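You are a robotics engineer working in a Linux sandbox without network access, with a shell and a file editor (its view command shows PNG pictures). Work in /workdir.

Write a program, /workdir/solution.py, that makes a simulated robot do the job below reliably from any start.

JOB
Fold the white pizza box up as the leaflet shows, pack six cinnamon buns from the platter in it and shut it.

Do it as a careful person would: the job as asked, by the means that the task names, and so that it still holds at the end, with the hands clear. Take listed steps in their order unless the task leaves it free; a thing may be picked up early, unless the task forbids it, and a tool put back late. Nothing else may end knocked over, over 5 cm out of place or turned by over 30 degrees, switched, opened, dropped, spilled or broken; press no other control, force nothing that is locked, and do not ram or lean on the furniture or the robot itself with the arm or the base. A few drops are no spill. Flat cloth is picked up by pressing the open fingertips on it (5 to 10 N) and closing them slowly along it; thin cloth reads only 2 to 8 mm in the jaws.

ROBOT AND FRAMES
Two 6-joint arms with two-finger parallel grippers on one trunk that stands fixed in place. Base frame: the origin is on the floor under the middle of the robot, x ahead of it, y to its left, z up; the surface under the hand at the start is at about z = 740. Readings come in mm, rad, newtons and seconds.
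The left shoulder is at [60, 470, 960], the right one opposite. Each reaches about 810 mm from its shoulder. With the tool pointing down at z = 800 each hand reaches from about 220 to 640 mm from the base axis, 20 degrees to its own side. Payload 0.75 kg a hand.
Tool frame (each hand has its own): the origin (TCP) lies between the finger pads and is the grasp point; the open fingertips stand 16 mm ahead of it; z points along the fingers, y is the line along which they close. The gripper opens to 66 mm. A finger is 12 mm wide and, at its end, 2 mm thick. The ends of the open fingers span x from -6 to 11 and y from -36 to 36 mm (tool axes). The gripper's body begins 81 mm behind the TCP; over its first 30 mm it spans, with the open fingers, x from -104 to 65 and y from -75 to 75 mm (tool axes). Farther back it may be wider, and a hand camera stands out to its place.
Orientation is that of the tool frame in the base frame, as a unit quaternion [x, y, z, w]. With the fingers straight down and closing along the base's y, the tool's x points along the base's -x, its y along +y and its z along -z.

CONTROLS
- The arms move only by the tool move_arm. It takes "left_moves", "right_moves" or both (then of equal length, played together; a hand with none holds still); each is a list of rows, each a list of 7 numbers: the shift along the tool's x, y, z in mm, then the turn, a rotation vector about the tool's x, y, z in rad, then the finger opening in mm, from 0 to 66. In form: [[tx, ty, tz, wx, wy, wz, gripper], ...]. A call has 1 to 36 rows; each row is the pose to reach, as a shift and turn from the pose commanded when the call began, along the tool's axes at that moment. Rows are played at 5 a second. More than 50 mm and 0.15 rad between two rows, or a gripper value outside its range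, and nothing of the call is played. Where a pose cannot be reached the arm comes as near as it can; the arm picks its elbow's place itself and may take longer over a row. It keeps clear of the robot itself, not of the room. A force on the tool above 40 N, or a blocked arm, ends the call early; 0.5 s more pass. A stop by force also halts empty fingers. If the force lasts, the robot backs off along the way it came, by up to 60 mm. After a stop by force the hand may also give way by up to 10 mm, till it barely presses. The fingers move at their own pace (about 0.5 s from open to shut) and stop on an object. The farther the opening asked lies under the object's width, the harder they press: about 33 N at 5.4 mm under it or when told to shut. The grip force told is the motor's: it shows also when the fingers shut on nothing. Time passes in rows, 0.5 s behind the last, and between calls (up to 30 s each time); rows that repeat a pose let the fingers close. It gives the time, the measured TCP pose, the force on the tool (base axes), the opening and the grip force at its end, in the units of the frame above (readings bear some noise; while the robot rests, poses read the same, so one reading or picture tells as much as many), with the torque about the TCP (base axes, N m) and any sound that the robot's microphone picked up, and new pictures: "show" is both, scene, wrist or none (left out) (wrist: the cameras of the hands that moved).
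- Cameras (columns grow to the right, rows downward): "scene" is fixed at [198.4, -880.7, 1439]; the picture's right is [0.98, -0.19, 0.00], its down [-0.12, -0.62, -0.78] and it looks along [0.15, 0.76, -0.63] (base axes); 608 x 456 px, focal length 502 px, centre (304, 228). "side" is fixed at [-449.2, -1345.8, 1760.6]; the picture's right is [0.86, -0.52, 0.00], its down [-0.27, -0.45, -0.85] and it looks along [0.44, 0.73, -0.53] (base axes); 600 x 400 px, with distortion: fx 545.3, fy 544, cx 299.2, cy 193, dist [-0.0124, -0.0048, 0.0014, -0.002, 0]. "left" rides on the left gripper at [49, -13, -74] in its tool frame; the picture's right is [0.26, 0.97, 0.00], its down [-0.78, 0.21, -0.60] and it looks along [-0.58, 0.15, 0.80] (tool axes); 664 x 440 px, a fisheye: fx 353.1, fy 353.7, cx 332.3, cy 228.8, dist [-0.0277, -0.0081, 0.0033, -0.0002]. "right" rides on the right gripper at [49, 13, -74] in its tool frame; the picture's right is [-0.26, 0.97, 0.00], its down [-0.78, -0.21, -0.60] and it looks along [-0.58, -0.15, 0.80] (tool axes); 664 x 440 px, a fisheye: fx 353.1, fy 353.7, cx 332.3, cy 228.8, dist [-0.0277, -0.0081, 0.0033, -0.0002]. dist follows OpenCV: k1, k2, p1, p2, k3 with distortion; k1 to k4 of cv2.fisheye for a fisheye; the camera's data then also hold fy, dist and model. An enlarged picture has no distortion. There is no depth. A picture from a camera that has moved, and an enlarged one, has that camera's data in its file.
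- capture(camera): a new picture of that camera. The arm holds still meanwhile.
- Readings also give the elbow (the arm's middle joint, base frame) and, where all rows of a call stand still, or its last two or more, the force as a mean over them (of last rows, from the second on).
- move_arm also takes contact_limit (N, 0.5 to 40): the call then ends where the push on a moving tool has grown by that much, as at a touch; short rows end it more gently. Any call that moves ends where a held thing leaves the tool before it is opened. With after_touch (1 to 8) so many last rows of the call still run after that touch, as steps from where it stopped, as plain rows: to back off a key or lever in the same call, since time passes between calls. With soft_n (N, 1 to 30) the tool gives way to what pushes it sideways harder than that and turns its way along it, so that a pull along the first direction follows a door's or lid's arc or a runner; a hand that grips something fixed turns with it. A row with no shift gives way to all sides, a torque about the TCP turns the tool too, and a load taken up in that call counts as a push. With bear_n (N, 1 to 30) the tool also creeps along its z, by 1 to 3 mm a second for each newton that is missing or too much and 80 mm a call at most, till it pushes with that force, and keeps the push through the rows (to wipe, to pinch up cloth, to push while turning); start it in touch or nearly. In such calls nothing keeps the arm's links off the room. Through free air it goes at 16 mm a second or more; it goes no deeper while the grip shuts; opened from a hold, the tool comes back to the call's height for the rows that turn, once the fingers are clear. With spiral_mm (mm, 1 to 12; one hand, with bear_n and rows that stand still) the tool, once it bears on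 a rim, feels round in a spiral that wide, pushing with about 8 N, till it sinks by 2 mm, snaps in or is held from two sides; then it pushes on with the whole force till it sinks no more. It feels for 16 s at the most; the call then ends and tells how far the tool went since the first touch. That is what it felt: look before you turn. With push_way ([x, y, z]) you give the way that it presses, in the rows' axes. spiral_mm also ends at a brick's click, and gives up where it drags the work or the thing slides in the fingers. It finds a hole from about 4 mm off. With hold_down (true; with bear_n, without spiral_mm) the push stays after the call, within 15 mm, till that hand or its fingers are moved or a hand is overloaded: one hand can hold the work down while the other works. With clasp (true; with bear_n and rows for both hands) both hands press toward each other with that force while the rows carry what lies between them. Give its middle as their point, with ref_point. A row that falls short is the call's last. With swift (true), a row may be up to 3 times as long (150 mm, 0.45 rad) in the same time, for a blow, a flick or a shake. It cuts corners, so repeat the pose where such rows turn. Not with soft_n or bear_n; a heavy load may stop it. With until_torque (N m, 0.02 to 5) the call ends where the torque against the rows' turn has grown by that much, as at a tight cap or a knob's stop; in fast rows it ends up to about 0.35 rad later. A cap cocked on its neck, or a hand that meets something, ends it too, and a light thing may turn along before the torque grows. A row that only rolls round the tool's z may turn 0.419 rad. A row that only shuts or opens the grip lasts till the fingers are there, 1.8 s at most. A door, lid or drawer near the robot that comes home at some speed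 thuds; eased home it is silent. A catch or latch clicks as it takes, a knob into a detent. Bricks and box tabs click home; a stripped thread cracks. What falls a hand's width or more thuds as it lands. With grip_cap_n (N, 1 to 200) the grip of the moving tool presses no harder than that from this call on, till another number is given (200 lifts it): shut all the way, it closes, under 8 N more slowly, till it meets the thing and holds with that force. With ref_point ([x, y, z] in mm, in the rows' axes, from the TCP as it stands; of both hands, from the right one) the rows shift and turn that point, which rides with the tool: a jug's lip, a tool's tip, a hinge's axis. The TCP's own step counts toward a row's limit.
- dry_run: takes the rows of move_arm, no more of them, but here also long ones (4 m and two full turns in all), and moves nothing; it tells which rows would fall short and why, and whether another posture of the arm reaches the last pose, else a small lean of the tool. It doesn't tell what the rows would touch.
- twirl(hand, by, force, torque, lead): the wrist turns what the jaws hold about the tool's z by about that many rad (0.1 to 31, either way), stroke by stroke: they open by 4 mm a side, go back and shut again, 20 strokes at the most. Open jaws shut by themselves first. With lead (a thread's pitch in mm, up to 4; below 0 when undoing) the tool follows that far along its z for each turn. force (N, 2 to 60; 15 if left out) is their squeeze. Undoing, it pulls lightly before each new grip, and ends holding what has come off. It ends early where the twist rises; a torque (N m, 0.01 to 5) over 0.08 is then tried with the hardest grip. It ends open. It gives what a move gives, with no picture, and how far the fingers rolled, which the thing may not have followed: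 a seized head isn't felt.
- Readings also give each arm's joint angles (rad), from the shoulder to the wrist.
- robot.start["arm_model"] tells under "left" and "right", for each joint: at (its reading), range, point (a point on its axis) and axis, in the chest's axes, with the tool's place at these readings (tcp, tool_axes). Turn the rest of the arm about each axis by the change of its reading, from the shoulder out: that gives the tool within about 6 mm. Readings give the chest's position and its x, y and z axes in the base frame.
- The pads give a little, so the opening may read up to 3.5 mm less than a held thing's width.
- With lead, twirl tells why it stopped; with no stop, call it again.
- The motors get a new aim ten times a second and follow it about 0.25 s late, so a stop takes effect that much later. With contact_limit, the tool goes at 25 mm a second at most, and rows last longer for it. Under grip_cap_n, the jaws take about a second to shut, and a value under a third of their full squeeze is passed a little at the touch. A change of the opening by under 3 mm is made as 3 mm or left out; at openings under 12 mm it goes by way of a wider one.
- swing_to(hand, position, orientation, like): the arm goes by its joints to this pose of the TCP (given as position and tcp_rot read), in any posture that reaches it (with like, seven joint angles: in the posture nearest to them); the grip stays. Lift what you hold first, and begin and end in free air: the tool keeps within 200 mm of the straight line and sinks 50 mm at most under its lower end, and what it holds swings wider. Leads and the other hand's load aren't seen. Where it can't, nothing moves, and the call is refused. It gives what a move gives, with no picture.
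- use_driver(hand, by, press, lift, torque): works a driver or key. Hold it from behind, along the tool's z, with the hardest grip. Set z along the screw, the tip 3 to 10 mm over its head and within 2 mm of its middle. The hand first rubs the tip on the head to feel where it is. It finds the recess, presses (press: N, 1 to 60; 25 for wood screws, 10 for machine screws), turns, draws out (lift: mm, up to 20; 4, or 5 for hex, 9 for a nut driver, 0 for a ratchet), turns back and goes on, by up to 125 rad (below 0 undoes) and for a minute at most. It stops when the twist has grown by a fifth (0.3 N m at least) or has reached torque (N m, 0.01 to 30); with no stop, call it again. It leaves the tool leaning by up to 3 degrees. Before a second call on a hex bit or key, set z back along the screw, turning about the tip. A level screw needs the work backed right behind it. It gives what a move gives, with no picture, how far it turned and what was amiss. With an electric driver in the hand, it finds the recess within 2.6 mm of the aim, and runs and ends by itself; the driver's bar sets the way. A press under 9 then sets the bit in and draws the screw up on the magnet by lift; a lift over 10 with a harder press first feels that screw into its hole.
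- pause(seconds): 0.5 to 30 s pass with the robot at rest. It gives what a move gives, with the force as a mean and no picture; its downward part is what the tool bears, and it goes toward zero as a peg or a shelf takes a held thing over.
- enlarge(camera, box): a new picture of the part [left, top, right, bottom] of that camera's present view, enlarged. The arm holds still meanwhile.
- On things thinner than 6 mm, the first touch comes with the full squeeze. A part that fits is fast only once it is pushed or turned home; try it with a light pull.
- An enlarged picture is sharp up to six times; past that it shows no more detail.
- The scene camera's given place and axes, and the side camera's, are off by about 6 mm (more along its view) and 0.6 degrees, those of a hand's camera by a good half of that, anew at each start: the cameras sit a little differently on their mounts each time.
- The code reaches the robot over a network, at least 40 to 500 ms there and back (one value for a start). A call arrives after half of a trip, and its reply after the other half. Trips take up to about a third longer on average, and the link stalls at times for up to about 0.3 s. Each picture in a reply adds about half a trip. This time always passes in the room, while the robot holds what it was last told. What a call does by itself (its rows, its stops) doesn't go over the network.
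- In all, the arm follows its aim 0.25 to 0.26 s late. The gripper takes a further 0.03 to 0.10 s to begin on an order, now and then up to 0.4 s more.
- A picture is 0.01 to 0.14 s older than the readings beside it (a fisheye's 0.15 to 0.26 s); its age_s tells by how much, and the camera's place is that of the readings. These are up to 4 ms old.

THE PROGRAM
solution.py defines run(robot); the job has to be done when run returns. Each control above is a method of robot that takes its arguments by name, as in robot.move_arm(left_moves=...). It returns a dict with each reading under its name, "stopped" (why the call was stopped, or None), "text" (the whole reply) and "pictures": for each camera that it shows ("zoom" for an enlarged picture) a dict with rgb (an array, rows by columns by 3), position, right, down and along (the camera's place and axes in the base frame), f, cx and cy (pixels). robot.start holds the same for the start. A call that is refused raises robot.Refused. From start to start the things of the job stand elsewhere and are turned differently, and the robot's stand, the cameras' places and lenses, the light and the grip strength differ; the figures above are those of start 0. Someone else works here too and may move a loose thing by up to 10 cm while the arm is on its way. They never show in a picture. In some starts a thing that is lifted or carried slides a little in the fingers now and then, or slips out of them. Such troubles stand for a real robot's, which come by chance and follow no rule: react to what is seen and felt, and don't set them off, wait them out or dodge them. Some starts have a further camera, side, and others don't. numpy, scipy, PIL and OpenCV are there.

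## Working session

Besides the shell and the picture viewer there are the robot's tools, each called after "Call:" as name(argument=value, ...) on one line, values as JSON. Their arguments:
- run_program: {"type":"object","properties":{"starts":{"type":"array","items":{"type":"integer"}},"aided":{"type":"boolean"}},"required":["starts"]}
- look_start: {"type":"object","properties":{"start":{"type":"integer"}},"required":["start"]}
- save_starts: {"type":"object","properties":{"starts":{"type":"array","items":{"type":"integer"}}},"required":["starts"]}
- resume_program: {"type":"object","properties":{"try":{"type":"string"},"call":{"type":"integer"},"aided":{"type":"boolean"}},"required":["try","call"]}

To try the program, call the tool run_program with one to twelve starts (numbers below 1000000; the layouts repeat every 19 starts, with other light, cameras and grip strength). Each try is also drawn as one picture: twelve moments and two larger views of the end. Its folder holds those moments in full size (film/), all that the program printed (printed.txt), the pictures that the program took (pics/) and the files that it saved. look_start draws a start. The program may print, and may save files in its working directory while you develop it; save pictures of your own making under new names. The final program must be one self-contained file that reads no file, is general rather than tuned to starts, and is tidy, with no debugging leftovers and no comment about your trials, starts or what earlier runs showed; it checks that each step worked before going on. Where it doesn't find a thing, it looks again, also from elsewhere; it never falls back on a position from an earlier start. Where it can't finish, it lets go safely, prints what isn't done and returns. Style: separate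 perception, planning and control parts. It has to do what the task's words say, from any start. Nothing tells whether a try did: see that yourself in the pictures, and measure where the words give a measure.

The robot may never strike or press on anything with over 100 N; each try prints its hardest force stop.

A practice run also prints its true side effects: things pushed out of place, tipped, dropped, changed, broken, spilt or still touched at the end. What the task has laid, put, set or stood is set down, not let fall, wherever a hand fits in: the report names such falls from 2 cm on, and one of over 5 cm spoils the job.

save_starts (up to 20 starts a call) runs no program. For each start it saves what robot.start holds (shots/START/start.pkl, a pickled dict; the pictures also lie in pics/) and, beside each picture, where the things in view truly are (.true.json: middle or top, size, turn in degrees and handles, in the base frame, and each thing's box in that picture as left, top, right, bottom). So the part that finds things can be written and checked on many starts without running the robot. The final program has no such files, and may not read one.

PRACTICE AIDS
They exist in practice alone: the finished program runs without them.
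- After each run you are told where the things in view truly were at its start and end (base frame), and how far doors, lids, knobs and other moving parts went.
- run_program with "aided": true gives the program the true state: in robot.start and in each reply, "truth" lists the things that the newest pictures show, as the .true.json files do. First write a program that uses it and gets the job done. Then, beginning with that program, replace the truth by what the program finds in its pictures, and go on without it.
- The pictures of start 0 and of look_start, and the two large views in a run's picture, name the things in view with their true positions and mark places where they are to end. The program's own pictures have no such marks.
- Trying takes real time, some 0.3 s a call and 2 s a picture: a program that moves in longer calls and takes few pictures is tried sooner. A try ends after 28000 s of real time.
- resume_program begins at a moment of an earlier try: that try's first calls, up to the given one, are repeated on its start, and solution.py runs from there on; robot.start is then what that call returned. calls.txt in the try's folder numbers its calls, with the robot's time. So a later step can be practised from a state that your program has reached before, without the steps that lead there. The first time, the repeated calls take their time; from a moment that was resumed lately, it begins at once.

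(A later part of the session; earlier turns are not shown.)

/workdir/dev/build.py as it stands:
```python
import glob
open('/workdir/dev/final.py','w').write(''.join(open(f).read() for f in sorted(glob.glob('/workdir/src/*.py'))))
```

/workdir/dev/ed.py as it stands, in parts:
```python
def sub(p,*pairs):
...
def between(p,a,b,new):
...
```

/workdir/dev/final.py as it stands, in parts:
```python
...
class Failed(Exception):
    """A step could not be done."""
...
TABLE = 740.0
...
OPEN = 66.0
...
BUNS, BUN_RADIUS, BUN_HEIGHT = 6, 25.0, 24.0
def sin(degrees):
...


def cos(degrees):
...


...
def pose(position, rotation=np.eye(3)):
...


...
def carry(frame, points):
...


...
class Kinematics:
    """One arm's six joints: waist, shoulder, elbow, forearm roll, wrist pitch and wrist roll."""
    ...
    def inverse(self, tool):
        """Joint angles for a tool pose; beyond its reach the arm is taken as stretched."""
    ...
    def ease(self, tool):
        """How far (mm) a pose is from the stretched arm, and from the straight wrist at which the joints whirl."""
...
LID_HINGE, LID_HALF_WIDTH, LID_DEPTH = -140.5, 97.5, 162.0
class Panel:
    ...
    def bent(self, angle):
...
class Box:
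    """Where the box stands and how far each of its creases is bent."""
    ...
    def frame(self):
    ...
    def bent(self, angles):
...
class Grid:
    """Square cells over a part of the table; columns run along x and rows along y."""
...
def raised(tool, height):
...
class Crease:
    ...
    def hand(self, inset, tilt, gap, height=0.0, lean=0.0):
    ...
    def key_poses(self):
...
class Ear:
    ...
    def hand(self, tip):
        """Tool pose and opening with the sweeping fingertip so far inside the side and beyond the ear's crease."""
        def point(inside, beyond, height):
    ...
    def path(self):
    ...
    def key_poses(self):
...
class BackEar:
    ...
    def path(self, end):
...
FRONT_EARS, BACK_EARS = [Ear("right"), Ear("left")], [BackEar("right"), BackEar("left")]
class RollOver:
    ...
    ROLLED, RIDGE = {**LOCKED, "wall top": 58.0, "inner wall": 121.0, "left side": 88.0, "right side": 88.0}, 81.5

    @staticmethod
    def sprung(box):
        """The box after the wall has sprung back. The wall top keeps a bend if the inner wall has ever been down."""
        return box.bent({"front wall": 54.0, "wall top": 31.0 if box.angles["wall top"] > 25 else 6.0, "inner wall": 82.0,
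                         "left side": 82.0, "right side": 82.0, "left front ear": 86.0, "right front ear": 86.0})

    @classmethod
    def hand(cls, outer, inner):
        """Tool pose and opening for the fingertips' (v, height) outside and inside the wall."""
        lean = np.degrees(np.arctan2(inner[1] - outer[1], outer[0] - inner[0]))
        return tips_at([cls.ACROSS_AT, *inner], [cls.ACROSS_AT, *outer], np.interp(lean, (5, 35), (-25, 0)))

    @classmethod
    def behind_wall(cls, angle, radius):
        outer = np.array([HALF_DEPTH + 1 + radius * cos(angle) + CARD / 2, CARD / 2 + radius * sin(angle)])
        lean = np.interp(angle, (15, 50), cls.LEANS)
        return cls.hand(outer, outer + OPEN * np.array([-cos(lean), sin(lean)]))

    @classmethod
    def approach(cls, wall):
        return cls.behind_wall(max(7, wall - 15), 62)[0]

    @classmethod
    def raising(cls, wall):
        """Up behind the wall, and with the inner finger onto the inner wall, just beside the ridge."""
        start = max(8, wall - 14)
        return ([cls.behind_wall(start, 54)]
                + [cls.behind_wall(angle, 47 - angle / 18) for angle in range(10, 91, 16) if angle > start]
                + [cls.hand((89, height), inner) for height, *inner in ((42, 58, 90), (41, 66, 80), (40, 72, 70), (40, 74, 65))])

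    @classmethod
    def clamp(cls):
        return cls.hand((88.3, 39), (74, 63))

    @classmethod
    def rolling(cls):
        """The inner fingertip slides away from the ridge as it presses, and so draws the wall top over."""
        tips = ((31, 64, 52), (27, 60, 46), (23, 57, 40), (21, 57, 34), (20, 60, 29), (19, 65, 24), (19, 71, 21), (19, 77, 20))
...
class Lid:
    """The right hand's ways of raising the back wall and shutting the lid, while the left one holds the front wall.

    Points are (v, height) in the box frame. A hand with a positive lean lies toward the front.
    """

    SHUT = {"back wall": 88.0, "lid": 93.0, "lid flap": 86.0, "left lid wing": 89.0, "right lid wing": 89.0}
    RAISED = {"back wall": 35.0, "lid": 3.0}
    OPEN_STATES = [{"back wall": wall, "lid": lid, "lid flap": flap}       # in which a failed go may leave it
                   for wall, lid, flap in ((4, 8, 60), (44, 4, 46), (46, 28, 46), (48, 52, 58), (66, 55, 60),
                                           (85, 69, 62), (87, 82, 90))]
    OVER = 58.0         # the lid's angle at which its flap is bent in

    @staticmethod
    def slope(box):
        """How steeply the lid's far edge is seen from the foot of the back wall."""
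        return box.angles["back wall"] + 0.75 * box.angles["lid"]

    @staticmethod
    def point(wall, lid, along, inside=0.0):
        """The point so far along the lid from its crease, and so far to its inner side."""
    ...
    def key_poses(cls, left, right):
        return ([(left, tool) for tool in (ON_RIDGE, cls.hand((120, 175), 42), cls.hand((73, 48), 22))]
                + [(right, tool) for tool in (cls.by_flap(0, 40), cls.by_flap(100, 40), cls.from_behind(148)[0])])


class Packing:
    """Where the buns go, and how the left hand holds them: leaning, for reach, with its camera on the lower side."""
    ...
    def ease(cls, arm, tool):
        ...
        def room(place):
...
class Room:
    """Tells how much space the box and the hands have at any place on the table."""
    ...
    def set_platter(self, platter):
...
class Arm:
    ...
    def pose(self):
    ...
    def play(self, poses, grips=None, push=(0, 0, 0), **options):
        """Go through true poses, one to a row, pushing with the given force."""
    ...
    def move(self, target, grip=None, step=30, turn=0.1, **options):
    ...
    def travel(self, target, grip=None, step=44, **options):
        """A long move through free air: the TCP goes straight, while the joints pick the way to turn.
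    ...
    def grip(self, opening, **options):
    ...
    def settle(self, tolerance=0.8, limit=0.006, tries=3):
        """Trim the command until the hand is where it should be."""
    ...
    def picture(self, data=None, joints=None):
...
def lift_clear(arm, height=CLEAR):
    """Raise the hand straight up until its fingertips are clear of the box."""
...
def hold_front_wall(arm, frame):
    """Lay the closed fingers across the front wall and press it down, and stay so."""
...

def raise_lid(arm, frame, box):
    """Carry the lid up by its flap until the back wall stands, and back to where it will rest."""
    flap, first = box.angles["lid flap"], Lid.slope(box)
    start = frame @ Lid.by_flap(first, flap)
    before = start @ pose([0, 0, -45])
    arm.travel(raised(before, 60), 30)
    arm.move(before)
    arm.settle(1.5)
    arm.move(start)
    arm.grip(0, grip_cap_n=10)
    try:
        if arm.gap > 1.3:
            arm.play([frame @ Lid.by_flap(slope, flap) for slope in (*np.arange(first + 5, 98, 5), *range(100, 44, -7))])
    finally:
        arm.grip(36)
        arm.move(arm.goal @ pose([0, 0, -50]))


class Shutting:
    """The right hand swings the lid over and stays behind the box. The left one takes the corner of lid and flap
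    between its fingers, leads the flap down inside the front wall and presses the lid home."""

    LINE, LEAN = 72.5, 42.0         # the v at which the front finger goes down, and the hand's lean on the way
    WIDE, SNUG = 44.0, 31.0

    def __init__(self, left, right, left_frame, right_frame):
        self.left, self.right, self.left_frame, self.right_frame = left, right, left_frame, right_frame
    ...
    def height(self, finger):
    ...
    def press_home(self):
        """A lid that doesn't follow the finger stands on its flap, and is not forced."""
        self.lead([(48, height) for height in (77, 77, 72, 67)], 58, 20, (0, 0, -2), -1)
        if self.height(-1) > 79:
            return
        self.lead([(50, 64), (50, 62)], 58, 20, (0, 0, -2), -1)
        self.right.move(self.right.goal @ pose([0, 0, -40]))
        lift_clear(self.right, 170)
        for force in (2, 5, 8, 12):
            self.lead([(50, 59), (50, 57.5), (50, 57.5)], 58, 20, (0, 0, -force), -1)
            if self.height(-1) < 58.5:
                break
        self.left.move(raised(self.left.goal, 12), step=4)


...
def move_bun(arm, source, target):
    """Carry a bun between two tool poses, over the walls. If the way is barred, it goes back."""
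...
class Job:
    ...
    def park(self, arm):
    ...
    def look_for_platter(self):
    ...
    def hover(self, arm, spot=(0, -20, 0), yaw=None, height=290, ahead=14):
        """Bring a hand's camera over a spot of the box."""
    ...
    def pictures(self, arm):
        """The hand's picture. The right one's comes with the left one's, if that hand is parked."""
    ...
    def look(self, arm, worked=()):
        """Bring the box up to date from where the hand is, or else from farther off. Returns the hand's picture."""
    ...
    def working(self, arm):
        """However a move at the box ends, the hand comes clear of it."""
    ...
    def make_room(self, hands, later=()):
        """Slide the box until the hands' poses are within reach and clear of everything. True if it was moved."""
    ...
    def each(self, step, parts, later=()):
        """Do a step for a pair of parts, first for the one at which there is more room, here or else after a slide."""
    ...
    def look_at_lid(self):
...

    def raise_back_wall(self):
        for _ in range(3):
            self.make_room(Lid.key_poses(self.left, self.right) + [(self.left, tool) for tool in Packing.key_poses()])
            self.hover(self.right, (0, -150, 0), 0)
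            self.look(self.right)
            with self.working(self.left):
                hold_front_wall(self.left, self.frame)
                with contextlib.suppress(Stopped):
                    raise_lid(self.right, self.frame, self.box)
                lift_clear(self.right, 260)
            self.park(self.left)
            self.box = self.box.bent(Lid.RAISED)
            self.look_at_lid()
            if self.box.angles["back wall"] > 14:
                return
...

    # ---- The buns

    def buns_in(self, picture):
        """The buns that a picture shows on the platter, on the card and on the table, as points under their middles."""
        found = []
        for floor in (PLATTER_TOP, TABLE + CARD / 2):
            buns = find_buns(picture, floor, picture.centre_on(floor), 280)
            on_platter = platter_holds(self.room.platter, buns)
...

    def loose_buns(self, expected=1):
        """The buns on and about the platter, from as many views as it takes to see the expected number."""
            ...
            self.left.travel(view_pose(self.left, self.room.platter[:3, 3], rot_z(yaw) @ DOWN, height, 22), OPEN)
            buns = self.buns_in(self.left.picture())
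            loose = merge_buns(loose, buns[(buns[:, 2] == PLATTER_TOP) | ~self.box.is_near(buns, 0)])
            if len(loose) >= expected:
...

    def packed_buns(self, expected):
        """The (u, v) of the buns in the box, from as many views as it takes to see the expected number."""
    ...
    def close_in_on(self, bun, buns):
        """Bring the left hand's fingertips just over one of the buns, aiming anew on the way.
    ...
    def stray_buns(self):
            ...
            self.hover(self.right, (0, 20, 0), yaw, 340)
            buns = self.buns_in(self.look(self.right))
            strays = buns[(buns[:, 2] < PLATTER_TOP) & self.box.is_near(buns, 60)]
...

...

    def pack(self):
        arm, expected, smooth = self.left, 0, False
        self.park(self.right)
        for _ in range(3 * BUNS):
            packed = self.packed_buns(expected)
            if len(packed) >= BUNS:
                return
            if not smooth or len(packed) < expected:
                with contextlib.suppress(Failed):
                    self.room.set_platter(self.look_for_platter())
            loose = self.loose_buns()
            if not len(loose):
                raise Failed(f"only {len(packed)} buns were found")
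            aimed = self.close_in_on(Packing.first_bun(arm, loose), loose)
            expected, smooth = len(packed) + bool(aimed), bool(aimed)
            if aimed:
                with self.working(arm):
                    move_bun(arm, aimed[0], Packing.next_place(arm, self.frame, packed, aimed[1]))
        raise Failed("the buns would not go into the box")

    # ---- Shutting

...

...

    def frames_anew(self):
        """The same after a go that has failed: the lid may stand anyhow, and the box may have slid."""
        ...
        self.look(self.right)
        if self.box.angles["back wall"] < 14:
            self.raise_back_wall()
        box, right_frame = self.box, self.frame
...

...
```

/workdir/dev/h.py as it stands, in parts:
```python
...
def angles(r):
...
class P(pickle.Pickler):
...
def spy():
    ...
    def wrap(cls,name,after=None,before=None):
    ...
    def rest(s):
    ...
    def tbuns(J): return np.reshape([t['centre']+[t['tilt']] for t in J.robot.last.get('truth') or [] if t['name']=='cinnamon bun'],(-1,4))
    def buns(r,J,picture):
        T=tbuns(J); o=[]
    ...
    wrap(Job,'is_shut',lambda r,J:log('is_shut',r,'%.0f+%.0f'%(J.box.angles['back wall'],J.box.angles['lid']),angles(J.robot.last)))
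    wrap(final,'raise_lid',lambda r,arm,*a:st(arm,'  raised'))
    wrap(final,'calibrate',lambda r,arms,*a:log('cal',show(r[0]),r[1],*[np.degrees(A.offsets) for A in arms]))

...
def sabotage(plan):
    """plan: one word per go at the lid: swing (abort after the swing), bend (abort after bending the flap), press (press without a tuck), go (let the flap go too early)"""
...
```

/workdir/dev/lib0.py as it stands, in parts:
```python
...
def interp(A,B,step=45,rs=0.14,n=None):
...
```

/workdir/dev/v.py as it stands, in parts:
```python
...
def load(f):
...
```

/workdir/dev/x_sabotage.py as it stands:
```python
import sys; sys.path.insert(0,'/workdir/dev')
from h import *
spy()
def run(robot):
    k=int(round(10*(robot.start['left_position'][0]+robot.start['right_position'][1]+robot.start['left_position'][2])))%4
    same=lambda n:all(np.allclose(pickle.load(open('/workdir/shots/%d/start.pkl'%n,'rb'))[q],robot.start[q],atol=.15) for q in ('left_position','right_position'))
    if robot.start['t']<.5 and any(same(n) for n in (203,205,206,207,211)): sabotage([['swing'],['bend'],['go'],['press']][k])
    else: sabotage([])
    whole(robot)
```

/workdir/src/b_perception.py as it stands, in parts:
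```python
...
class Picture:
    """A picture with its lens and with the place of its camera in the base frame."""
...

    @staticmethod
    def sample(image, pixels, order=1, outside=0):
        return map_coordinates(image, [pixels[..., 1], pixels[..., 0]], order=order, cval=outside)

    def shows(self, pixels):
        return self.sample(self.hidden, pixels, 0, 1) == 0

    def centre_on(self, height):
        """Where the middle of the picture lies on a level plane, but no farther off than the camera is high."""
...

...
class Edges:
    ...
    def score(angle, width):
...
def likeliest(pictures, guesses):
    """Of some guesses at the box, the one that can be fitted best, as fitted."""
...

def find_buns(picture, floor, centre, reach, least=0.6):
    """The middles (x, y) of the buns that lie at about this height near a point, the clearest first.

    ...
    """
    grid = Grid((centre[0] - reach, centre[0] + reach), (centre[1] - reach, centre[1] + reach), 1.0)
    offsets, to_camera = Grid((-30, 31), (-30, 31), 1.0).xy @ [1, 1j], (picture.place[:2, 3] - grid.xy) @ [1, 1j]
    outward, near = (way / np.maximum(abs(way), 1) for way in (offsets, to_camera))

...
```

```bash
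cd /workdir && python3 - <<'E'
import sys; sys.path.insert(0,'dev')
from ed import *
between('src/c_planning.py','''    @classmethod
    def by_flap(''','''    @classmethod
    def from_behind(''','''    @classmethod
    def by_flap(cls, wall, lid, flap):
        """Tool pose with the flap between the fingers."""
        return cls.hand(cls.point(wall, lid, LID_DEPTH + 22 * cos(flap), 22 * sin(flap)), wall + lid + flap - 90)

    @classmethod
    def raising(cls, box):
        """The flap's way up until the back wall stands, and back to where it will rest."""
        bends = (box.angles["lid flap"] + 10, 35)
        return [cls.by_flap(min(slope, 90), max(slope - 90, 0), np.interp(slope, (0, 100), bends))
                for slope in (*np.arange(cls.slope(box), 98, 5), *range(100, 44, -7))]

    @staticmethod
    def is_slack(box):
        """A lid that has sprung open with much of its bend would give way before its flap does."""
        return box.angles["lid"] > 40 and box.angles["back wall"] + box.angles["lid"] < 114

    @classmethod
    def recreasing(cls, box):
        """The flap's way to straighten the lid and to be bent anew itself, and back to where it will rest."""
        stages = ((box.angles["back wall"], box.angles["lid"], 30), (15, 0, 110), (46, 30, 58))
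        return [cls.by_flap(*angles) for angles in (*np.linspace(*stages[:2], 18), *np.linspace(*stages[1:], 11))]

''')
sub('src/c_planning.py',('(cls.by_flap(0, 40), cls.by_flap(100, 40), cls.from_behind(148)[0])','(cls.by_flap(0, 0, 50), cls.by_flap(90, 10, 35), cls.from_behind(148)[0])'),
 ('''(48, 52, 58), (66, 55, 60),
                                           (85, 69, 62), (87, 82, 90))]''','''(48, 52, 58), (49, 54, 15),
                                           (66, 55, 60), (85, 69, 62), (87, 82, 90))]'''))
between('src/d_control.py','def raise_lid(','class Shutting:','''def carry_lid(arm, path, opening):
    """Take the lid's flap between the fingers at the first of some tool poses, and lead it through the others."""
    before = path[0] @ pose([0, 0, -45])
    arm.travel(raised(before, 60), opening)
    arm.move(before)
    arm.settle(1.5)
    arm.move(path[0])
    arm.grip(0, grip_cap_n=10)
    try:
        if arm.gap > 1.3:
            arm.play(path[1:])
    finally:
        arm.grip(36)
        arm.move(arm.goal @ pose([0, 0, -50]))


''')
sub('src/d_control.py',('self.height(-1) > 79','self.height(-1) > 74'))
between('src/e_job.py','    def raise_back_wall(self):','    # ---- The buns','''    def move_lid(self, path, opening):
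        with self.working(self.left):
            hold_front_wall(self.left, self.frame)
            with contextlib.suppress(Stopped):
                carry_lid(self.right, [self.frame @ tool for tool in path], opening)
            lift_clear(self.right, 260)
        self.park(self.left)

    def raise_back_wall(self):
        for _ in range(3):
            self.make_room(Lid.key_poses(self.left, self.right) + [(self.left, tool) for tool in Packing.key_poses()])
            self.hover(self.right, (0, -150, 0), 0)
            self.look(self.right)
            self.move_lid(Lid.raising(self.box), 30)
            self.box = self.box.bent(Lid.RAISED)
            self.look_at_lid()
            if self.box.angles["back wall"] > 14:
                return
            self.each(self.fold_back_ear, BACK_EARS)
        raise Failed("the back wall would not stay up")

''')
between('src/e_job.py','    def frames_anew(self):','        if self.box.angles["back wall"] < 14:\n            self.raise_back_wall()','''    def find_lid(self):
        self.park(self.left)
        self.hover(self.right, (0, -40, 0), None, 380)
        self.box = likeliest(self.pictures(self.right), [self.box.bent(state) for state in Lid.OPEN_STATES])
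        self.look(self.right)

    def frames_anew(self):
        """The same after a go that has failed: the lid may stand anyhow, and the box may have slid."""
        self.find_lid()
        if Lid.is_slack(self.box):
            self.move_lid(Lid.recreasing(self.box), OPEN)
            self.find_lid()
''')
sub('src/e_job.py',
('def buns_in(self, picture):','def buns_in(self, picture, least=BUN_LIKE):'),
('picture.centre_on(floor), 280)','least)'),
('buns = self.buns_in(self.left.picture())\n            loose','buns = self.buns_in(self.left.picture(), SURELY_A_BUN)\n            loose'),
('buns = self.buns_in(self.look(self.right))','buns = self.buns_in(self.look(self.right), SURELY_A_BUN)'))
between('src/e_job.py','    def pack(self):','    # ---- Shutting','''    def pack(self):
        arm, count, expected, misses = self.left, -1, 0, 0
        self.park(self.right)
        while misses < 8:
            packed = self.packed_buns(expected)
            count, misses = (len(packed), 0) if len(packed) > count else (count, misses + 1)
            if count >= BUNS:
                return
            if misses or not count:
                with contextlib.suppress(Failed):
                    self.room.set_platter(self.look_for_platter())
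            loose = self.loose_buns()
            aimed = self.close_in_on(Packing.next_bun(arm, loose, misses), loose) if len(loose) else None
            expected = len(packed) + bool(aimed)
            if aimed:
                with self.working(arm):
                    move_bun(arm, aimed[0], Packing.next_place(arm, self.frame, packed, aimed[1]))
        raise Failed(f"only {count} buns could be packed")

''')
between('src/c_planning.py','''    @staticmethod
    def first_bun(''','''    @classmethod
    def next_place''','''    @staticmethod
    def next_bun(arm, buns, misses):
        """The nearest bun goes first, as the hand leans over its place to take the others, unless it is missed twice."""
        return buns[np.linalg.norm(buns - arm.kinematics.shoulder, axis=1).argsort()[misses // 2 % len(buns)]]

''')
sub('src/b_perception.py',('''def find_buns(picture, floor, centre, reach, least=0.6):
    """The middles (x, y) of the buns that lie at about this height near a point, the clearest first.''','''BUN_LIKE, SURELY_A_BUN = 0.6, 0.7       # the lower score will do where a bun is expected


def find_buns(picture, floor, least):
    """The middles (x, y) of the buns that lie at about this height, the clearest first, down to a least score.'''),
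('Grid((centre[0] - reach, centre[0] + reach), (centre[1] - reach, centre[1] + reach), 1.0)\n    offsets','Grid(*[(middle - 280, middle + 280) for middle in picture.centre_on(floor)], 1.0)\n    offsets'))
sub('dev/h.py',("wrap(final,'raise_lid'","wrap(final,'carry_lid'"),('def buns(r,J,picture):','def buns(r,J,picture,*a):'))
E
python3 dev/build.py; cat > /tmp/l1.py <<'E'
import sys,pickle,glob,time; sys.path.insert(0,'/workdir/dev')
from final import *
for f in sorted(glob.glob('/workdir/runs/110_*/lid*.pkl')):
    P,G,T=pickle.load(open(f,'rb')); t=time.time(); r=likeliest([Picture(*p) for p in P],[G[0].bent(s) for s in Lid.OPEN_STATES])
    print(f[14:],*['%.0f/%.0f'%(r.angles[n],T.angles[n]) for n in ('back wall','lid','lid flap')],'%.1fs'%(time.time()-t))
K=Kinematics('right')
for x,y,yaw in ((310,-90,0),(325,-86,16),(330,-60,-5),(330,-130,0)):
    b=Box(x,y,yaw).bent({'back wall':50,'lid':54}); p=[b.frame@t for t in Lid.recreasing(b)]; p=[raised(p[0]@pose([0,0,-45]),60)]+p
    print([int(K.ease(t)) for t in p[::2]],int(min(carry(t,Room.HAND)[:,2].min() for t in p)-740), np.abs(np.diff([K.inverse(t) for t in p[1:]],axis=0)).max())
E
python3 /tmp/l1.py
```

```text
110_start203/lid1262.pkl 42/42 5/29 45/67 12.1s
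110_start205/lid1002.pkl 50/49 53/54 13/14 12.1s
110_start205/lid1047.pkl 50/49 53/54 16/15 12.8s
110_start205/lid1100.pkl 51/50 54/54 23/23 14.2s
110_start205/lid1152.pkl 51/50 54/54 23/23 13.6s
110_start206/lid1034.pkl 50/49 50/54 8/-1 13.7s
110_start206/lid1086.pkl 51/49 52/54 -4/-5 13.2s
110_start206/lid1138.pkl 50/49 53/54 -4/-5 12.2s
110_start206/lid1190.pkl 50/49 52/54 -5/-6 14.8s
110_start207/lid1106.pkl 43/42 31/32 46/46 11.3s
110_start211/lid0985.pkl 51/49 53/54 11/13 13.4s
110_start211/lid1038.pkl 52/50 50/54 54/22 12.4s
110_start211/lid1082.pkl 53/50 49/54 50/22 13.0s
110_start211/lid1134.pkl 72/50 23/54 41/22 12.8s
[-16, 54, 83, 112, 141, 169, 195, 218, 194, 170, 185, 216, 193, 161, 126] 62 0.10254085658073109
[-10, 53, 76, 99, 121, 142, 161, 177, 181, 161, 174, 179, 160, 136, 110] 62 0.08198207032604765
[-53, 17, 47, 78, 109, 138, 166, 191, 210, 186, 201, 194, 164, 129, 92] 62 0.16597756749103287
[6, 76, 103, 131, 158, 184, 208, 207, 183, 159, 174, 204, 207, 177, 144] 62 0.08464082262180339
```

```bash
cd /workdir && python3 - <<'E'
import sys; sys.path.insert(0,'dev')
from ed import *
sub('src/c_planning.py',('box.angles["lid"], 30), (15','box.angles["lid"], 22), (15'))
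sub('src/d_control.py',('''    arm.travel(raised(before, 60), opening)
    arm.move(before)
    arm.settle(1.5)
    arm.move(path[0])''','''    arm.travel(raised(before, np.clip(TABLE + 280 - before[2, 3], 0, 60)), opening)
    arm.move(before)
    arm.settle(1.5)
    arm.move(path[0])'''))
sub('src/e_job.py',('if misses or not count:','if misses or not expected:'))
sub('dev/x_sabotage.py',('''    same=lambda n:all(np.allclose(pickle.load(open('/workdir/shots/%d/start.pkl'%n,'rb'))[q],robot.start[q],atol=.15) for q in ('left_position','right_position'))
    if robot.start['t']<.5 and any(same(n) for n in (203,205,206,207,211)): sabotage([['swing'],['bend'],['go'],['press']][k])
''','''    if robot.start['t']<.5: sabotage([[],[],['go'],['press']][k])
'''))
E
python3 dev/build.py; cat > /tmp/l1.py <<'E'
import sys,pickle,glob,time; sys.path.insert(0,'/workdir/dev')
from final import *
K=Kinematics('right')
for x,y,yaw in ((310,-90,0),(325,-86,16),(330,-60,-5),(330,-130,0)):
    b=Box(x,y,yaw).bent({'back wall':50,'lid':54}); p=[b.frame@t for t in Lid.recreasing(b)]; be=p[0]@pose([0,0,-45]); p=[raised(be,np.clip(TABLE+280-be[2,3],0,60)),be]+p
    print([int(K.ease(t)) for t in p[:4]],be[:3,3])
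data,place,fingers,T=pickle.load(open('/workdir/runs/110_start204/buns851.pkl','rb')); p=Picture(data,place,fingers); t=time.process_time(); print(find_buns(p,750,.6),time.process_time()-t)
E
python3 /tmp/l1.py; python3 -m pyflakes dev/final.py 2>&1 | head; cp dev/x_sabotage.py solution.py; cp dev/final.py dev/final_111.py
```

```text
[16, 21, 55, 68] [ 313.8        -123.2330079  1007.10271812]
[18, 23, 53, 63] [ 337.81305287 -116.89819558 1007.10271812]
[-19, -15, 19, 32] [ 330.88909237  -93.43773809 1007.10271812]
[38, 43, 77, 89] [ 333.8        -163.2330079  1007.10271812]
[[344.47390481 100.58478913]
 [320.47390481 180.58478913]
 [238.47390481 159.58478913]] 0.3288336500000001
python3.13: No module named pyflakes
```

Call:
run_program(starts=[204,205,206,211,218,219,220,221,222,223,224,225], aided=true)

```text
start 204: the program ran to its end; ended at 2227 s after 1298 calls; force stops 8, the hardest at 55 N; side effects: none; picture: runs/111_start204/film.png
truly, at the start (base frame, mm): white pizza box middle [373.0, -169.0, 741.0], turned 176.0 degrees; cinnamon bun middle [266.0, 77.0, 762.0], turned 173.0 degrees; white pizza box inside top [372.0, -170.0, 743.0], turned 176.0 degrees; cinnamon bun middle [429.0, 124.0, 762.0], turned 81.0 degrees; cinnamon bun middle [347.0, 100.0, 762.0], turned -53.0 degrees; cinnamon bun middle [324.0, 181.0, 762.0], turned -120.0 degrees; cinnamon bun middle [405.0, 205.0, 762.0], turned 14.0 degrees; cinnamon bun middle [242.0, 157.0, 762.0], turned 106.0 degrees; white pizza box front wall middle [380.0, -56.0, 741.0], turned to -0.0 degrees (shut 90.0, open 0.0); white pizza box wall top middle [382.0, -26.0, 741.0], turned to -0.0 degrees (shut 90.0, open 0.0); white pizza box inner wall middle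 [384.0, 3.0, 741.0], turned to -0.0 degrees (shut 90.0, open 0.0); white pizza box right front ear middle [252.0, -48.0, 741.0], turned to -0.0 degrees (shut 90.0, open 0.0); white pizza box right side middle [245.0, -160.0, 741.0], turned to 0.0 degrees (shut 90.0, open 0.0); white pizza box left front ear middle [508.0, -65.0, 741.0], turned to -0.0 degrees (shut 90.0, open 0.0); white pizza box left side middle [500.0, -177.0, 741.0], turned to 0.0 degrees (shut 90.0, open 0.0); platter middle [335.0, 141.0, 745.0], turned -74.0 degrees
truly, at the end (base frame, mm): white pizza box middle [319.0, -125.0, 741.0], turned -174.0 degrees; cinnamon bun middle [377.0, -116.0, 755.0], turned -173.0 degrees; white pizza box inside top [319.0, -126.0, 743.0], turned -174.0 degrees; cinnamon bun middle [261.0, -128.0, 755.0], turned -115.0 degrees; cinnamon bun middle [322.0, -123.0, 755.0], turned 41.0 degrees; cinnamon bun middle [373.0, -66.0, 755.0], turned -96.0 degrees; cinnamon bun middle [254.0, -79.0, 755.0], turned -88.0 degrees; cinnamon bun middle [316.0, -72.0, 755.0], turned 99.0 degrees; white pizza box wall top middle [311.0, -41.0, 795.0], turned to 86.2 degrees (shut 90.0, open 0.0); white pizza box inner wall middle [311.0, -45.0, 769.0], turned to 93.0 degrees (shut 90.0, open 0.0); white pizza box front wall middle [311.0, -38.0, 768.0], turned to 89.5 degrees (shut 90.0, open 0.0); white pizza box left front ear middle [383.0, -34.0, 768.0], turned to 89.6 degrees (shut 90.0, open 0.0); white pizza box right front ear middle [239.0, -49.0, 768.0], turned to 89.6 degrees (shut 90.0, open 0.0); white pizza box left side middle [421.0, -115.0, 768.0], turned to 89.1 degrees (shut 90.0, open 0.0); white pizza box right side middle [218.0, -135.0, 768.0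], turned to 89.3 degrees (shut 90.0, open 0.0); white pizza box left back ear middle [400.0, -201.0, 768.0], turned to 87.6 degrees (shut 90.0, open 0.0)
truly, parts that move: white pizza box front wall turns from 90 (shut) to 0 (open) degrees: -0 at the start, -0.1 to 93.4 on the way, 89.5 at the end; white pizza box wall top turns from 90 (shut) to 0 (open) degrees: -0 at the start, -0.2 to 87.6 on the way, 86.2 at the end; white pizza box inner wall turns from 90 (shut) to 0 (open) degrees: -0 at the start, -0 to 151.3 on the way, 93 at the end; white pizza box right front ear turns from 90 (shut) to 0 (open) degrees: -0 at the start, -25.2 to 104 on the way, 89.6 at the end; white pizza box right side turns from 90 (shut) to 0 (open) degrees: 0 at the start, 0 to 144.8 on the way, 89.3 at the end; white pizza box left front ear turns from 90 (shut) to 0 (open) degrees: -0 at the start, -7.8 to 103.6 on the way, 89.6 at the end; white pizza box left side turns from 90 (shut) to 0 (open) degrees: 0 at the start, 0 to 138.6 on the way, 89.1 at the end; white pizza box back wall turns from 90 (shut) to 0 (open) degrees: -0 at the start, -0.1 to 90.5 on the way, -0 at the end

start 205: the program ran to its end; ended at 2183 s after 1320 calls; force stops 5, the hardest at 54 N; side effects: none; picture: runs/111_start205/film.png
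truly, at the start (base frame, mm): white pizza box middle [472.0, -254.0, 741.0], turned 180.0 degrees; cinnamon bun middle [544.0, 149.0, 762.0], turned 7.0 degrees; white pizza box inside top [472.0, -255.0, 743.0], turned 180.0 degrees; cinnamon bun middle [460.0, 136.0, 762.0], turned -127.0 degrees; cinnamon bun middle [376.0, 123.0, 762.0], turned 99.0 degrees; cinnamon bun middle [473.0, 53.0, 762.0], turned -60.0 degrees; cinnamon bun middle [389.0, 40.0, 762.0], turned 166.0 degrees; cinnamon bun middle [557.0, 66.0, 762.0], turned 74.0 degrees; white pizza box right front ear middle [345.0, -141.0, 741.0], turned to -0.0 degrees (shut 90.0, open 0.0); white pizza box right side middle [344.0, -253.0, 741.0], turned to 0.0 degrees (shut 90.0, open 0.0); white pizza box front wall middle [473.0, -140.0, 741.0], turned to -0.0 degrees (shut 90.0, open 0.0); white pizza box wall top middle [473.0, -111.0, 741.0], turned to -0.0 degrees (shut 90.0, open 0.0); white pizza box inner wall middle [473.0, -81.0, 741.0], turned to -0.0 degrees (shut 90.0, open 0.0); platter middle [466.0, 94.0, 745.0], turned -81.0 degrees; white pizza box right back ear middle [344.0, -366.0, 741.0], turned to 0.0 degrees (shut 90.0, open 0.0); white pizza box back wall middle [472.0, -367.0, 741.0], turned to -0.0 degrees (shut 90.0, open 0.0)
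truly, at the end (base frame, mm): white pizza box middle [303.0, -79.0, 741.0], turned -176.0 degrees; cinnamon bun middle [366.0, -114.0, 755.0], turned 136.0 degrees; white pizza box inside top [303.0, -80.0, 743.0], turned -176.0 degrees; cinnamon bun middle [245.0, -122.0, 755.0], turned 157.0 degrees; cinnamon bun middle [300.0, -116.0, 755.0], turned 177.0 degrees; cinnamon bun middle [358.0, -48.0, 755.0], turned -17.0 degrees; cinnamon bun middle [238.0, -59.0, 755.0], turned -130.0 degrees; cinnamon bun middle [298.0, -50.0, 755.0], turned 68.0 degrees; white pizza box lid flap middle [310.0, -177.0, 955.0], turned to 52.8 degrees (shut 90.0, open 0.0); white pizza box lid middle [312.0, -199.0, 861.0], turned to 46.7 degrees (shut 90.0, open 0.0); white pizza box left lid wing middle [408.0, -171.0, 864.0], turned to 88.4 degrees (shut 90.0, open 0.0); white pizza box wall top middle [297.0, 5.0, 795.0], turned to 84.7 degrees (shut 90.0, open 0.0); white pizza box right lid wing middle [213.0, -185.0, 864.0], turned to 89.2 degrees (shut 90.0, open 0.0); white pizza box inner wall middle [297.0, 1.0, 769.0], turned to 94.5 degrees (shut 90.0, open 0.0); white pizza box front wall middle [296.0, 8.0, 768.0], turned to 89.5 degrees (shut 90.0, open 0.0); white pizza box left front ear middle [369.0, 10.0, 768.0], turned to 89.6 degrees (shut 90.0, open 0.0)
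truly, parts that move: white pizza box right front ear turns from 90 (shut) to 0 (open) degrees: -0 at the start, -16 to 98.6 on the way, 89.6 at the end; white pizza box right side turns from 90 (shut) to 0 (open) degrees: 0 at the start, 0 to 140.7 on the way, 89.1 at the end; white pizza box front wall turns from 90 (shut) to 0 (open) degrees: -0 at the start, -0.1 to 92.4 on the way, 89.5 at the end; white pizza box wall top turns from 90 (shut) to 0 (open) degrees: -0 at the start, -0.5 to 85.9 on the way, 84.7 at the end; white pizza box inner wall turns from 90 (shut) to 0 (open) degrees: -0 at the start, -0 to 151.5 on the way, 94.5 at the end; white pizza box right back ear turns from 90 (shut) to 0 (open) degrees: 0 at the start, -16 to 91 on the way, 87.4 at the end; white pizza box back wall turns from 90 (shut) to 0 (open) degrees: -0 at the start, -0.2 to 91.1 on the way, 90.5 at the end; white pizza box left side turns from 90 (shut) to 0 (open) degrees: 0 at the start, 0 to 143.4 on the way, 89.1 at the end

start 206: the program ran to its end; ended at 2015 s after 1223 calls; force stops 5, the hardest at 43 N; side effects: none; picture: runs/111_start206/film.png
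truly, at the start (base frame, mm): white pizza box middle [428.0, -155.0, 741.0], turned -165.0 degrees; cinnamon bun middle [543.0, 98.0, 762.0], turned 61.0 degrees; white pizza box inside top [428.0, -157.0, 743.0], turned -165.0 degrees; cinnamon bun middle [549.0, 182.0, 762.0], turned -6.0 degrees; cinnamon bun middle [379.0, 193.0, 762.0], turned 86.0 degrees; cinnamon bun middle [464.0, 188.0, 762.0], turned -140.0 degrees; cinnamon bun middle [403.0, -67.0, 755.0], turned 157.0 degrees; cinnamon bun middle [459.0, 104.0, 762.0], turned -73.0 degrees; white pizza box right side middle [304.0, -189.0, 741.0], turned to 0.0 degrees (shut 90.0, open 0.0); white pizza box right front ear middle [275.0, -80.0, 741.0], turned to 0.0 degrees (shut 90.0, open 0.0); white pizza box front wall middle [399.0, -46.0, 741.0], turned to 0.0 degrees (shut 90.0, open 0.0); white pizza box wall top middle [391.0, -17.0, 741.0], turned to 0.0 degrees (shut 90.0, open 0.0); white pizza box right back ear middle [333.0, -297.0, 741.0], turned to 0.0 degrees (shut 90.0, open 0.0); white pizza box inner wall middle [383.0, 11.0, 741.0], turned to -0.0 degrees (shut 90.0, open 0.0); white pizza box back wall middle [457.0, -265.0, 741.0], turned to -0.0 degrees (shut 90.0, open 0.0); white pizza box left side middle [552.0, -122.0, 741.0], turned to 0.0 degrees (shut 90.0, open 0.0)
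truly, at the end (base frame, mm): white pizza box middle [323.0, -66.0, 741.0], turned -169.0 degrees; cinnamon bun middle [272.0, -112.0, 755.0], turned 104.0 degrees; white pizza box inside top [324.0, -67.0, 743.0], turned -169.0 degrees; cinnamon bun middle [391.0, -92.0, 755.0], turned 121.0 degrees; cinnamon bun middle [329.0, -101.0, 755.0], turned -125.0 degrees; cinnamon bun middle [373.0, -27.0, 755.0], turned -62.0 degrees; cinnamon bun middle [257.0, -49.0, 755.0], turned -85.0 degrees; cinnamon bun middle [319.0, -41.0, 755.0], turned 63.0 degrees; white pizza box wall top middle [308.0, 16.0, 795.0], turned to 86.4 degrees (shut 90.0, open 0.0); white pizza box left front ear middle [379.0, 30.0, 768.0], turned to 89.6 degrees (shut 90.0, open 0.0); platter middle [461.0, 146.0, 745.0], turned -94.0 degrees; white pizza box front wall middle [307.0, 20.0, 768.0], turned to 89.5 degrees (shut 90.0, open 0.0); white pizza box inner wall middle [309.0, 13.0, 769.0], turned to 92.9 degrees (shut 90.0, open 0.0); white pizza box lid flap middle [310.0, 8.0, 771.0], turned to 86.9 degrees (shut 90.0, open 0.0); white pizza box right front ear middle [237.0, 3.0, 768.0], turned to 89.6 degrees (shut 90.0, open 0.0); white pizza box lid middle [325.0, -73.0, 794.0], turned to 92.9 degrees (shut 90.0, open 0.0)
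truly, parts that move: white pizza box right side turns from 90 (shut) to 0 (open) degrees: 0 at the start, 0 to 146.6 on the way, 89.2 at the end; white pizza box right front ear turns from 90 (shut) to 0 (open) degrees: 0 at the start, -27.1 to 96.2 on the way, 89.6 at the end; white pizza box front wall turns from 90 (shut) to 0 (open) degrees: 0 at the start, -0.1 to 91.8 on the way, 89.5 at the end; white pizza box wall top turns from 90 (shut) to 0 (open) degrees: 0 at the start, -0.6 to 87.7 on the way, 86.4 at the end; white pizza box right back ear turns from 90 (shut) to 0 (open) degrees: 0 at the start, -27.2 to 90 on the way, 89.3 at the end; white pizza box inner wall turns from 90 (shut) to 0 (open) degrees: -0 at the start, -0 to 151.8 on the way, 92.9 at the end; white pizza box back wall turns from 90 (shut) to 0 (open) degrees: -0 at the start, -0.2 to 90.7 on the way, 87.6 at the end; white pizza box left side turns from 90 (shut) to 0 (open) degrees: 0 at the start, 0 to 143 on the way, 89.2 at the end

start 211: the program ran to its end; ended at 1961 s after 1137 calls; force stops 5, the hardest at 42 N; side effects: none; picture: runs/111_start211/film.png
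truly, at the start (base frame, mm): white pizza box middle [433.0, -126.0, 741.0], turned 178.0 degrees; cinnamon bun middle [472.0, 235.0, 762.0], turned -147.0 degrees; white pizza box inside top [433.0, -128.0, 743.0], turned 178.0 degrees; cinnamon bun middle [456.0, 152.0, 762.0], turned -80.0 degrees; cinnamon bun middle [372.0, 168.0, 762.0], turned 146.0 degrees; cinnamon bun middle [539.0, 137.0, 762.0], turned 54.0 degrees; cinnamon bun middle [555.0, 219.0, 762.0], turned -13.0 degrees; cinnamon bun middle [388.0, 251.0, 762.0], turned 79.0 degrees; white pizza box right side middle [305.0, -122.0, 741.0], turned to 0.0 degrees (shut 90.0, open 0.0); white pizza box right front ear middle [308.0, -10.0, 741.0], turned to -0.0 degrees (shut 90.0, open 0.0); white pizza box front wall middle [436.0, -13.0, 741.0], turned to -0.0 degrees (shut 90.0, open 0.0); white pizza box wall top middle [437.0, 17.0, 741.0], turned to -0.0 degrees (shut 90.0, open 0.0); white pizza box right back ear middle [301.0, -235.0, 741.0], turned to 0.0 degrees (shut 90.0, open 0.0); white pizza box inner wall middle [438.0, 46.0, 741.0], turned to -0.0 degrees (shut 90.0, open 0.0); white pizza box back wall middle [429.0, -240.0, 741.0], turned to -0.0 degrees (shut 90.0, open 0.0); platter middle [464.0, 194.0, 745.0], turned -101.0 degrees
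truly, at the end (base frame, mm): white pizza box middle [326.0, -60.0, 741.0], turned -158.0 degrees; cinnamon bun middle [392.0, -75.0, 755.0], turned 134.0 degrees; white pizza box inside top [327.0, -62.0, 743.0], turned -158.0 degrees; cinnamon bun middle [287.0, -117.0, 755.0], turned 51.0 degrees; cinnamon bun middle [335.0, -95.0, 755.0], turned -110.0 degrees; cinnamon bun middle [369.0, -16.0, 755.0], turned -48.0 degrees; cinnamon bun middle [260.0, -56.0, 755.0], turned -85.0 degrees; cinnamon bun middle [316.0, -35.0, 755.0], turned 65.0 degrees; white pizza box lid flap middle [403.0, -254.0, 921.0], turned to 47.6 degrees (shut 90.0, open 0.0); white pizza box wall top middle [296.0, 17.0, 795.0], turned to 87.2 degrees (shut 90.0, open 0.0); white pizza box lid middle [392.0, -224.0, 829.0], turned to 44.1 degrees (shut 90.0, open 0.0); white pizza box inner wall middle [297.0, 14.0, 769.0], turned to 92.0 degrees (shut 90.0, open 0.0); white pizza box front wall middle [294.0, 20.0, 768.0], turned to 89.5 degrees (shut 90.0, open 0.0); white pizza box left lid wing middle [477.0, -173.0, 842.0], turned to 86.7 degrees (shut 90.0, open 0.0); white pizza box left front ear middle [363.0, 44.0, 768.0], turned to 89.6 degrees (shut 90.0, open 0.0); white pizza box right lid wing middle [295.0, -245.0, 842.0], turned to 88.2 degrees (shut 90.0, open 0.0)
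truly, parts that move: white pizza box right side turns from 90 (shut) to 0 (open) degrees: 0 at the start, 0 to 140.3 on the way, 89.1 at the end; white pizza box right front ear turns from 90 (shut) to 0 (open) degrees: -0 at the start, -13.9 to 100.5 on the way, 89.6 at the end; white pizza box front wall turns from 90 (shut) to 0 (open) degrees: -0 at the start, -0.1 to 92.8 on the way, 89.5 at the end; white pizza box wall top turns from 90 (shut) to 0 (open) degrees: -0 at the start, -0.3 to 88.7 on the way, 87.2 at the end; white pizza box right back ear turns from 90 (shut) to 0 (open) degrees: 0 at the start, -14.1 to 90 on the way, 86.7 at the end; white pizza box inner wall turns from 90 (shut) to 0 (open) degrees: -0 at the start, -0 to 152.7 on the way, 92 at the end; white pizza box back wall turns from 90 (shut) to 0 (open) degrees: -0 at the start, -0.2 to 90.5 on the way, 17.3 at the end; white pizza box left side turns from 90 (shut) to 0 (open) degrees: 0 at the start, 0 to 139.5 on the way, 89.1 at the end

start 218: the program ran to its end; ended at 2128 s after 1233 calls; force stops 9, the hardest at 61 N; side effects: none; picture: runs/111_start218/film.png
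truly, at the start (base frame, mm): white pizza box middle [333.0, -170.0, 741.0], turned -171.0 degrees; cinnamon bun middle [251.0, 106.0, 762.0], turned 157.0 degrees; white pizza box inside top [333.0, -172.0, 743.0], turned -171.0 degrees; cinnamon bun middle [336.0, 106.0, 762.0], turned -69.0 degrees; cinnamon bun middle [337.0, 190.0, 762.0], turned -136.0 degrees; cinnamon bun middle [252.0, 190.0, 762.0], turned 90.0 degrees; cinnamon bun middle [422.0, 189.0, 762.0], turned -2.0 degrees; cinnamon bun middle [324.0, -75.0, 755.0], turned 133.0 degrees; white pizza box front wall middle [315.0, -58.0, 741.0], turned to -0.0 degrees (shut 90.0, open 0.0); white pizza box wall top middle [310.0, -29.0, 741.0], turned to 0.0 degrees (shut 90.0, open 0.0); white pizza box inner wall middle [306.0, 0.0, 741.0], turned to -0.0 degrees (shut 90.0, open 0.0); white pizza box left side middle [460.0, -150.0, 741.0], turned to 0.0 degrees (shut 90.0, open 0.0); white pizza box right side middle [207.0, -190.0, 741.0], turned to 0.0 degrees (shut 90.0, open 0.0); white pizza box left front ear middle [442.0, -39.0, 741.0], turned to 0.0 degrees (shut 90.0, open 0.0); white pizza box right front ear middle [189.0, -79.0, 741.0], turned to 0.0 degrees (shut 90.0, open 0.0); white pizza box back wall middle [351.0, -282.0, 741.0], turned to -0.0 degrees (shut 90.0, open 0.0)
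truly, at the end (base frame, mm): white pizza box middle [324.0, -66.0, 741.0], turned -167.0 degrees; cinnamon bun middle [318.0, -44.0, 755.0], turned 163.0 degrees; white pizza box inside top [324.0, -68.0, 743.0], turned -167.0 degrees; cinnamon bun middle [391.0, -94.0, 755.0], turned -171.0 degrees; cinnamon bun middle [276.0, -119.0, 755.0], turned -153.0 degrees; cinnamon bun middle [330.0, -106.0, 755.0], turned -98.0 degrees; cinnamon bun middle [376.0, -31.0, 755.0], turned -19.0 degrees; cinnamon bun middle [261.0, -55.0, 755.0], turned -41.0 degrees; white pizza box lid flap middle [375.0, -292.0, 901.0], turned to 62.2 degrees (shut 90.0, open 0.0); white pizza box wall top middle [305.0, 15.0, 795.0], turned to 88.4 degrees (shut 90.0, open 0.0); white pizza box inner wall middle [306.0, 12.0, 769.0], turned to 90.8 degrees (shut 90.0, open 0.0); white pizza box front wall middle [305.0, 19.0, 768.0], turned to 89.5 degrees (shut 90.0, open 0.0); white pizza box left front ear middle [376.0, 31.0, 768.0], turned to 89.6 degrees (shut 90.0, open 0.0); white pizza box lid middle [365.0, -251.0, 818.0], turned to 37.5 degrees (shut 90.0, open 0.0); white pizza box right front ear middle [235.0, -1.0, 768.0], turned to 89.6 degrees (shut 90.0, open 0.0); white pizza box right lid wing middle [268.0, -259.0, 833.0], turned to 91.4 degrees (shut 90.0, open 0.0)
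truly, parts that move: white pizza box front wall turns from 90 (shut) to 0 (open) degrees: -0 at the start, -0.1 to 91.2 on the way, 89.5 at the end; white pizza box wall top turns from 90 (shut) to 0 (open) degrees: 0 at the start, -0.4 to 89.1 on the way, 88.4 at the end; white pizza box inner wall turns from 90 (shut) to 0 (open) degrees: -0 at the start, -0 to 152 on the way, 90.8 at the end; white pizza box left side turns from 90 (shut) to 0 (open) degrees: 0 at the start, 0 to 145.7 on the way, 89.2 at the end; white pizza box right side turns from 90 (shut) to 0 (open) degrees: 0 at the start, 0 to 140.8 on the way, 89.2 at the end; white pizza box left front ear turns from 90 (shut) to 0 (open) degrees: 0 at the start, -24 to 95.5 on the way, 89.6 at the end; white pizza box right front ear turns from 90 (shut) to 0 (open) degrees: 0 at the start, -13.7 to 96.5 on the way, 89.6 at the end; white pizza box back wall turns from 90 (shut) to 0 (open) degrees: -0 at the start, -0.1 to 90.5 on the way, 13.9 at the end

start 219: the program ran to its end; ended at 1687 s after 1031 calls; force stops 2, the hardest at 40 N; side effects: none; picture: runs/111_start219/film.png
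truly, at the start (base frame, mm): white pizza box middle [454.0, -242.0, 741.0], turned -172.0 degrees; cinnamon bun middle [320.0, 58.0, 762.0], turned 157.0 degrees; white pizza box inside top [454.0, -244.0, 743.0], turned -172.0 degrees; cinnamon bun middle [320.0, 142.0, 762.0], turned 90.0 degrees; cinnamon bun middle [490.0, 142.0, 762.0], turned -2.0 degrees; cinnamon bun middle [405.0, 142.0, 762.0], turned -136.0 degrees; cinnamon bun middle [490.0, 58.0, 762.0], turned 65.0 degrees; cinnamon bun middle [405.0, 58.0, 762.0], turned -69.0 degrees; platter middle [405.0, 100.0, 745.0], turned -90.0 degrees; white pizza box right side middle [327.0, -260.0, 741.0], turned to 0.0 degrees (shut 90.0, open 0.0); white pizza box right front ear middle [311.0, -148.0, 741.0], turned to -0.0 degrees (shut 90.0, open 0.0); white pizza box front wall middle [438.0, -130.0, 741.0], turned to -0.0 degrees (shut 90.0, open 0.0); white pizza box wall top middle [433.0, -100.0, 741.0], turned to -0.0 degrees (shut 90.0, open 0.0); white pizza box inner wall middle [429.0, -71.0, 741.0], turned to -0.0 degrees (shut 90.0, open 0.0); white pizza box right back ear middle [343.0, -371.0, 741.0], turned to 0.0 degrees (shut 90.0, open 0.0); white pizza box back wall middle [470.0, -354.0, 741.0], turned to -0.0 degrees (shut 90.0, open 0.0)
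truly, at the end (base frame, mm): white pizza box middle [323.0, -70.0, 741.0], turned 180.0 degrees; cinnamon bun middle [383.0, -110.0, 755.0], turned 139.0 degrees; white pizza box inside top [323.0, -72.0, 743.0], turned 180.0 degrees; cinnamon bun middle [264.0, -105.0, 755.0], turned 179.0 degrees; cinnamon bun middle [322.0, -110.0, 755.0], turned -159.0 degrees; cinnamon bun middle [379.0, -48.0, 755.0], turned -64.0 degrees; cinnamon bun middle [261.0, -45.0, 755.0], turned -82.0 degrees; cinnamon bun middle [319.0, -45.0, 755.0], turned 63.0 degrees; white pizza box wall top middle [324.0, 13.0, 795.0], turned to 84.6 degrees (shut 90.0, open 0.0); platter middle [405.0, 103.0, 745.0], turned -90.0 degrees; white pizza box front wall middle [324.0, 17.0, 768.0], turned to 89.5 degrees (shut 90.0, open 0.0); white pizza box lid flap middle [324.0, 6.0, 773.0], turned to 90.5 degrees (shut 90.0, open 0.0); white pizza box inner wall middle [324.0, 9.0, 769.0], turned to 94.6 degrees (shut 90.0, open 0.0); white pizza box left front ear middle [396.0, 13.0, 768.0], turned to 89.6 degrees (shut 90.0, open 0.0); white pizza box right front ear middle [251.0, 13.0, 768.0], turned to 89.6 degrees (shut 90.0, open 0.0); white pizza box lid middle [323.0, -75.0, 795.0], turned to 89.6 degrees (shut 90.0, open 0.0)
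truly, parts that move: white pizza box right side turns from 90 (shut) to 0 (open) degrees: 0 at the start, 0 to 139.4 on the way, 89 at the end; white pizza box right front ear turns from 90 (shut) to 0 (open) degrees: -0 at the start, -9.3 to 99 on the way, 89.6 at the end; white pizza box front wall turns from 90 (shut) to 0 (open) degrees: -0 at the start, -0.1 to 92.2 on the way, 89.5 at the end; white pizza box wall top turns from 90 (shut) to 0 (open) degrees: -0 at the start, -0.6 to 85.8 on the way, 84.6 at the end; white pizza box inner wall turns from 90 (shut) to 0 (open) degrees: -0 at the start, -0.1 to 152.9 on the way, 94.6 at the end; white pizza box right back ear turns from 90 (shut) to 0 (open) degrees: 0 at the start, -9.3 to 90.1 on the way, 89.7 at the end; white pizza box back wall turns from 90 (shut) to 0 (open) degrees: -0 at the start, -0.2 to 90.5 on the way, 90 at the end; white pizza box left side turns from 90 (shut) to 0 (open) degrees: 0 at the start, 0 to 144.7 on the way, 89 at the end

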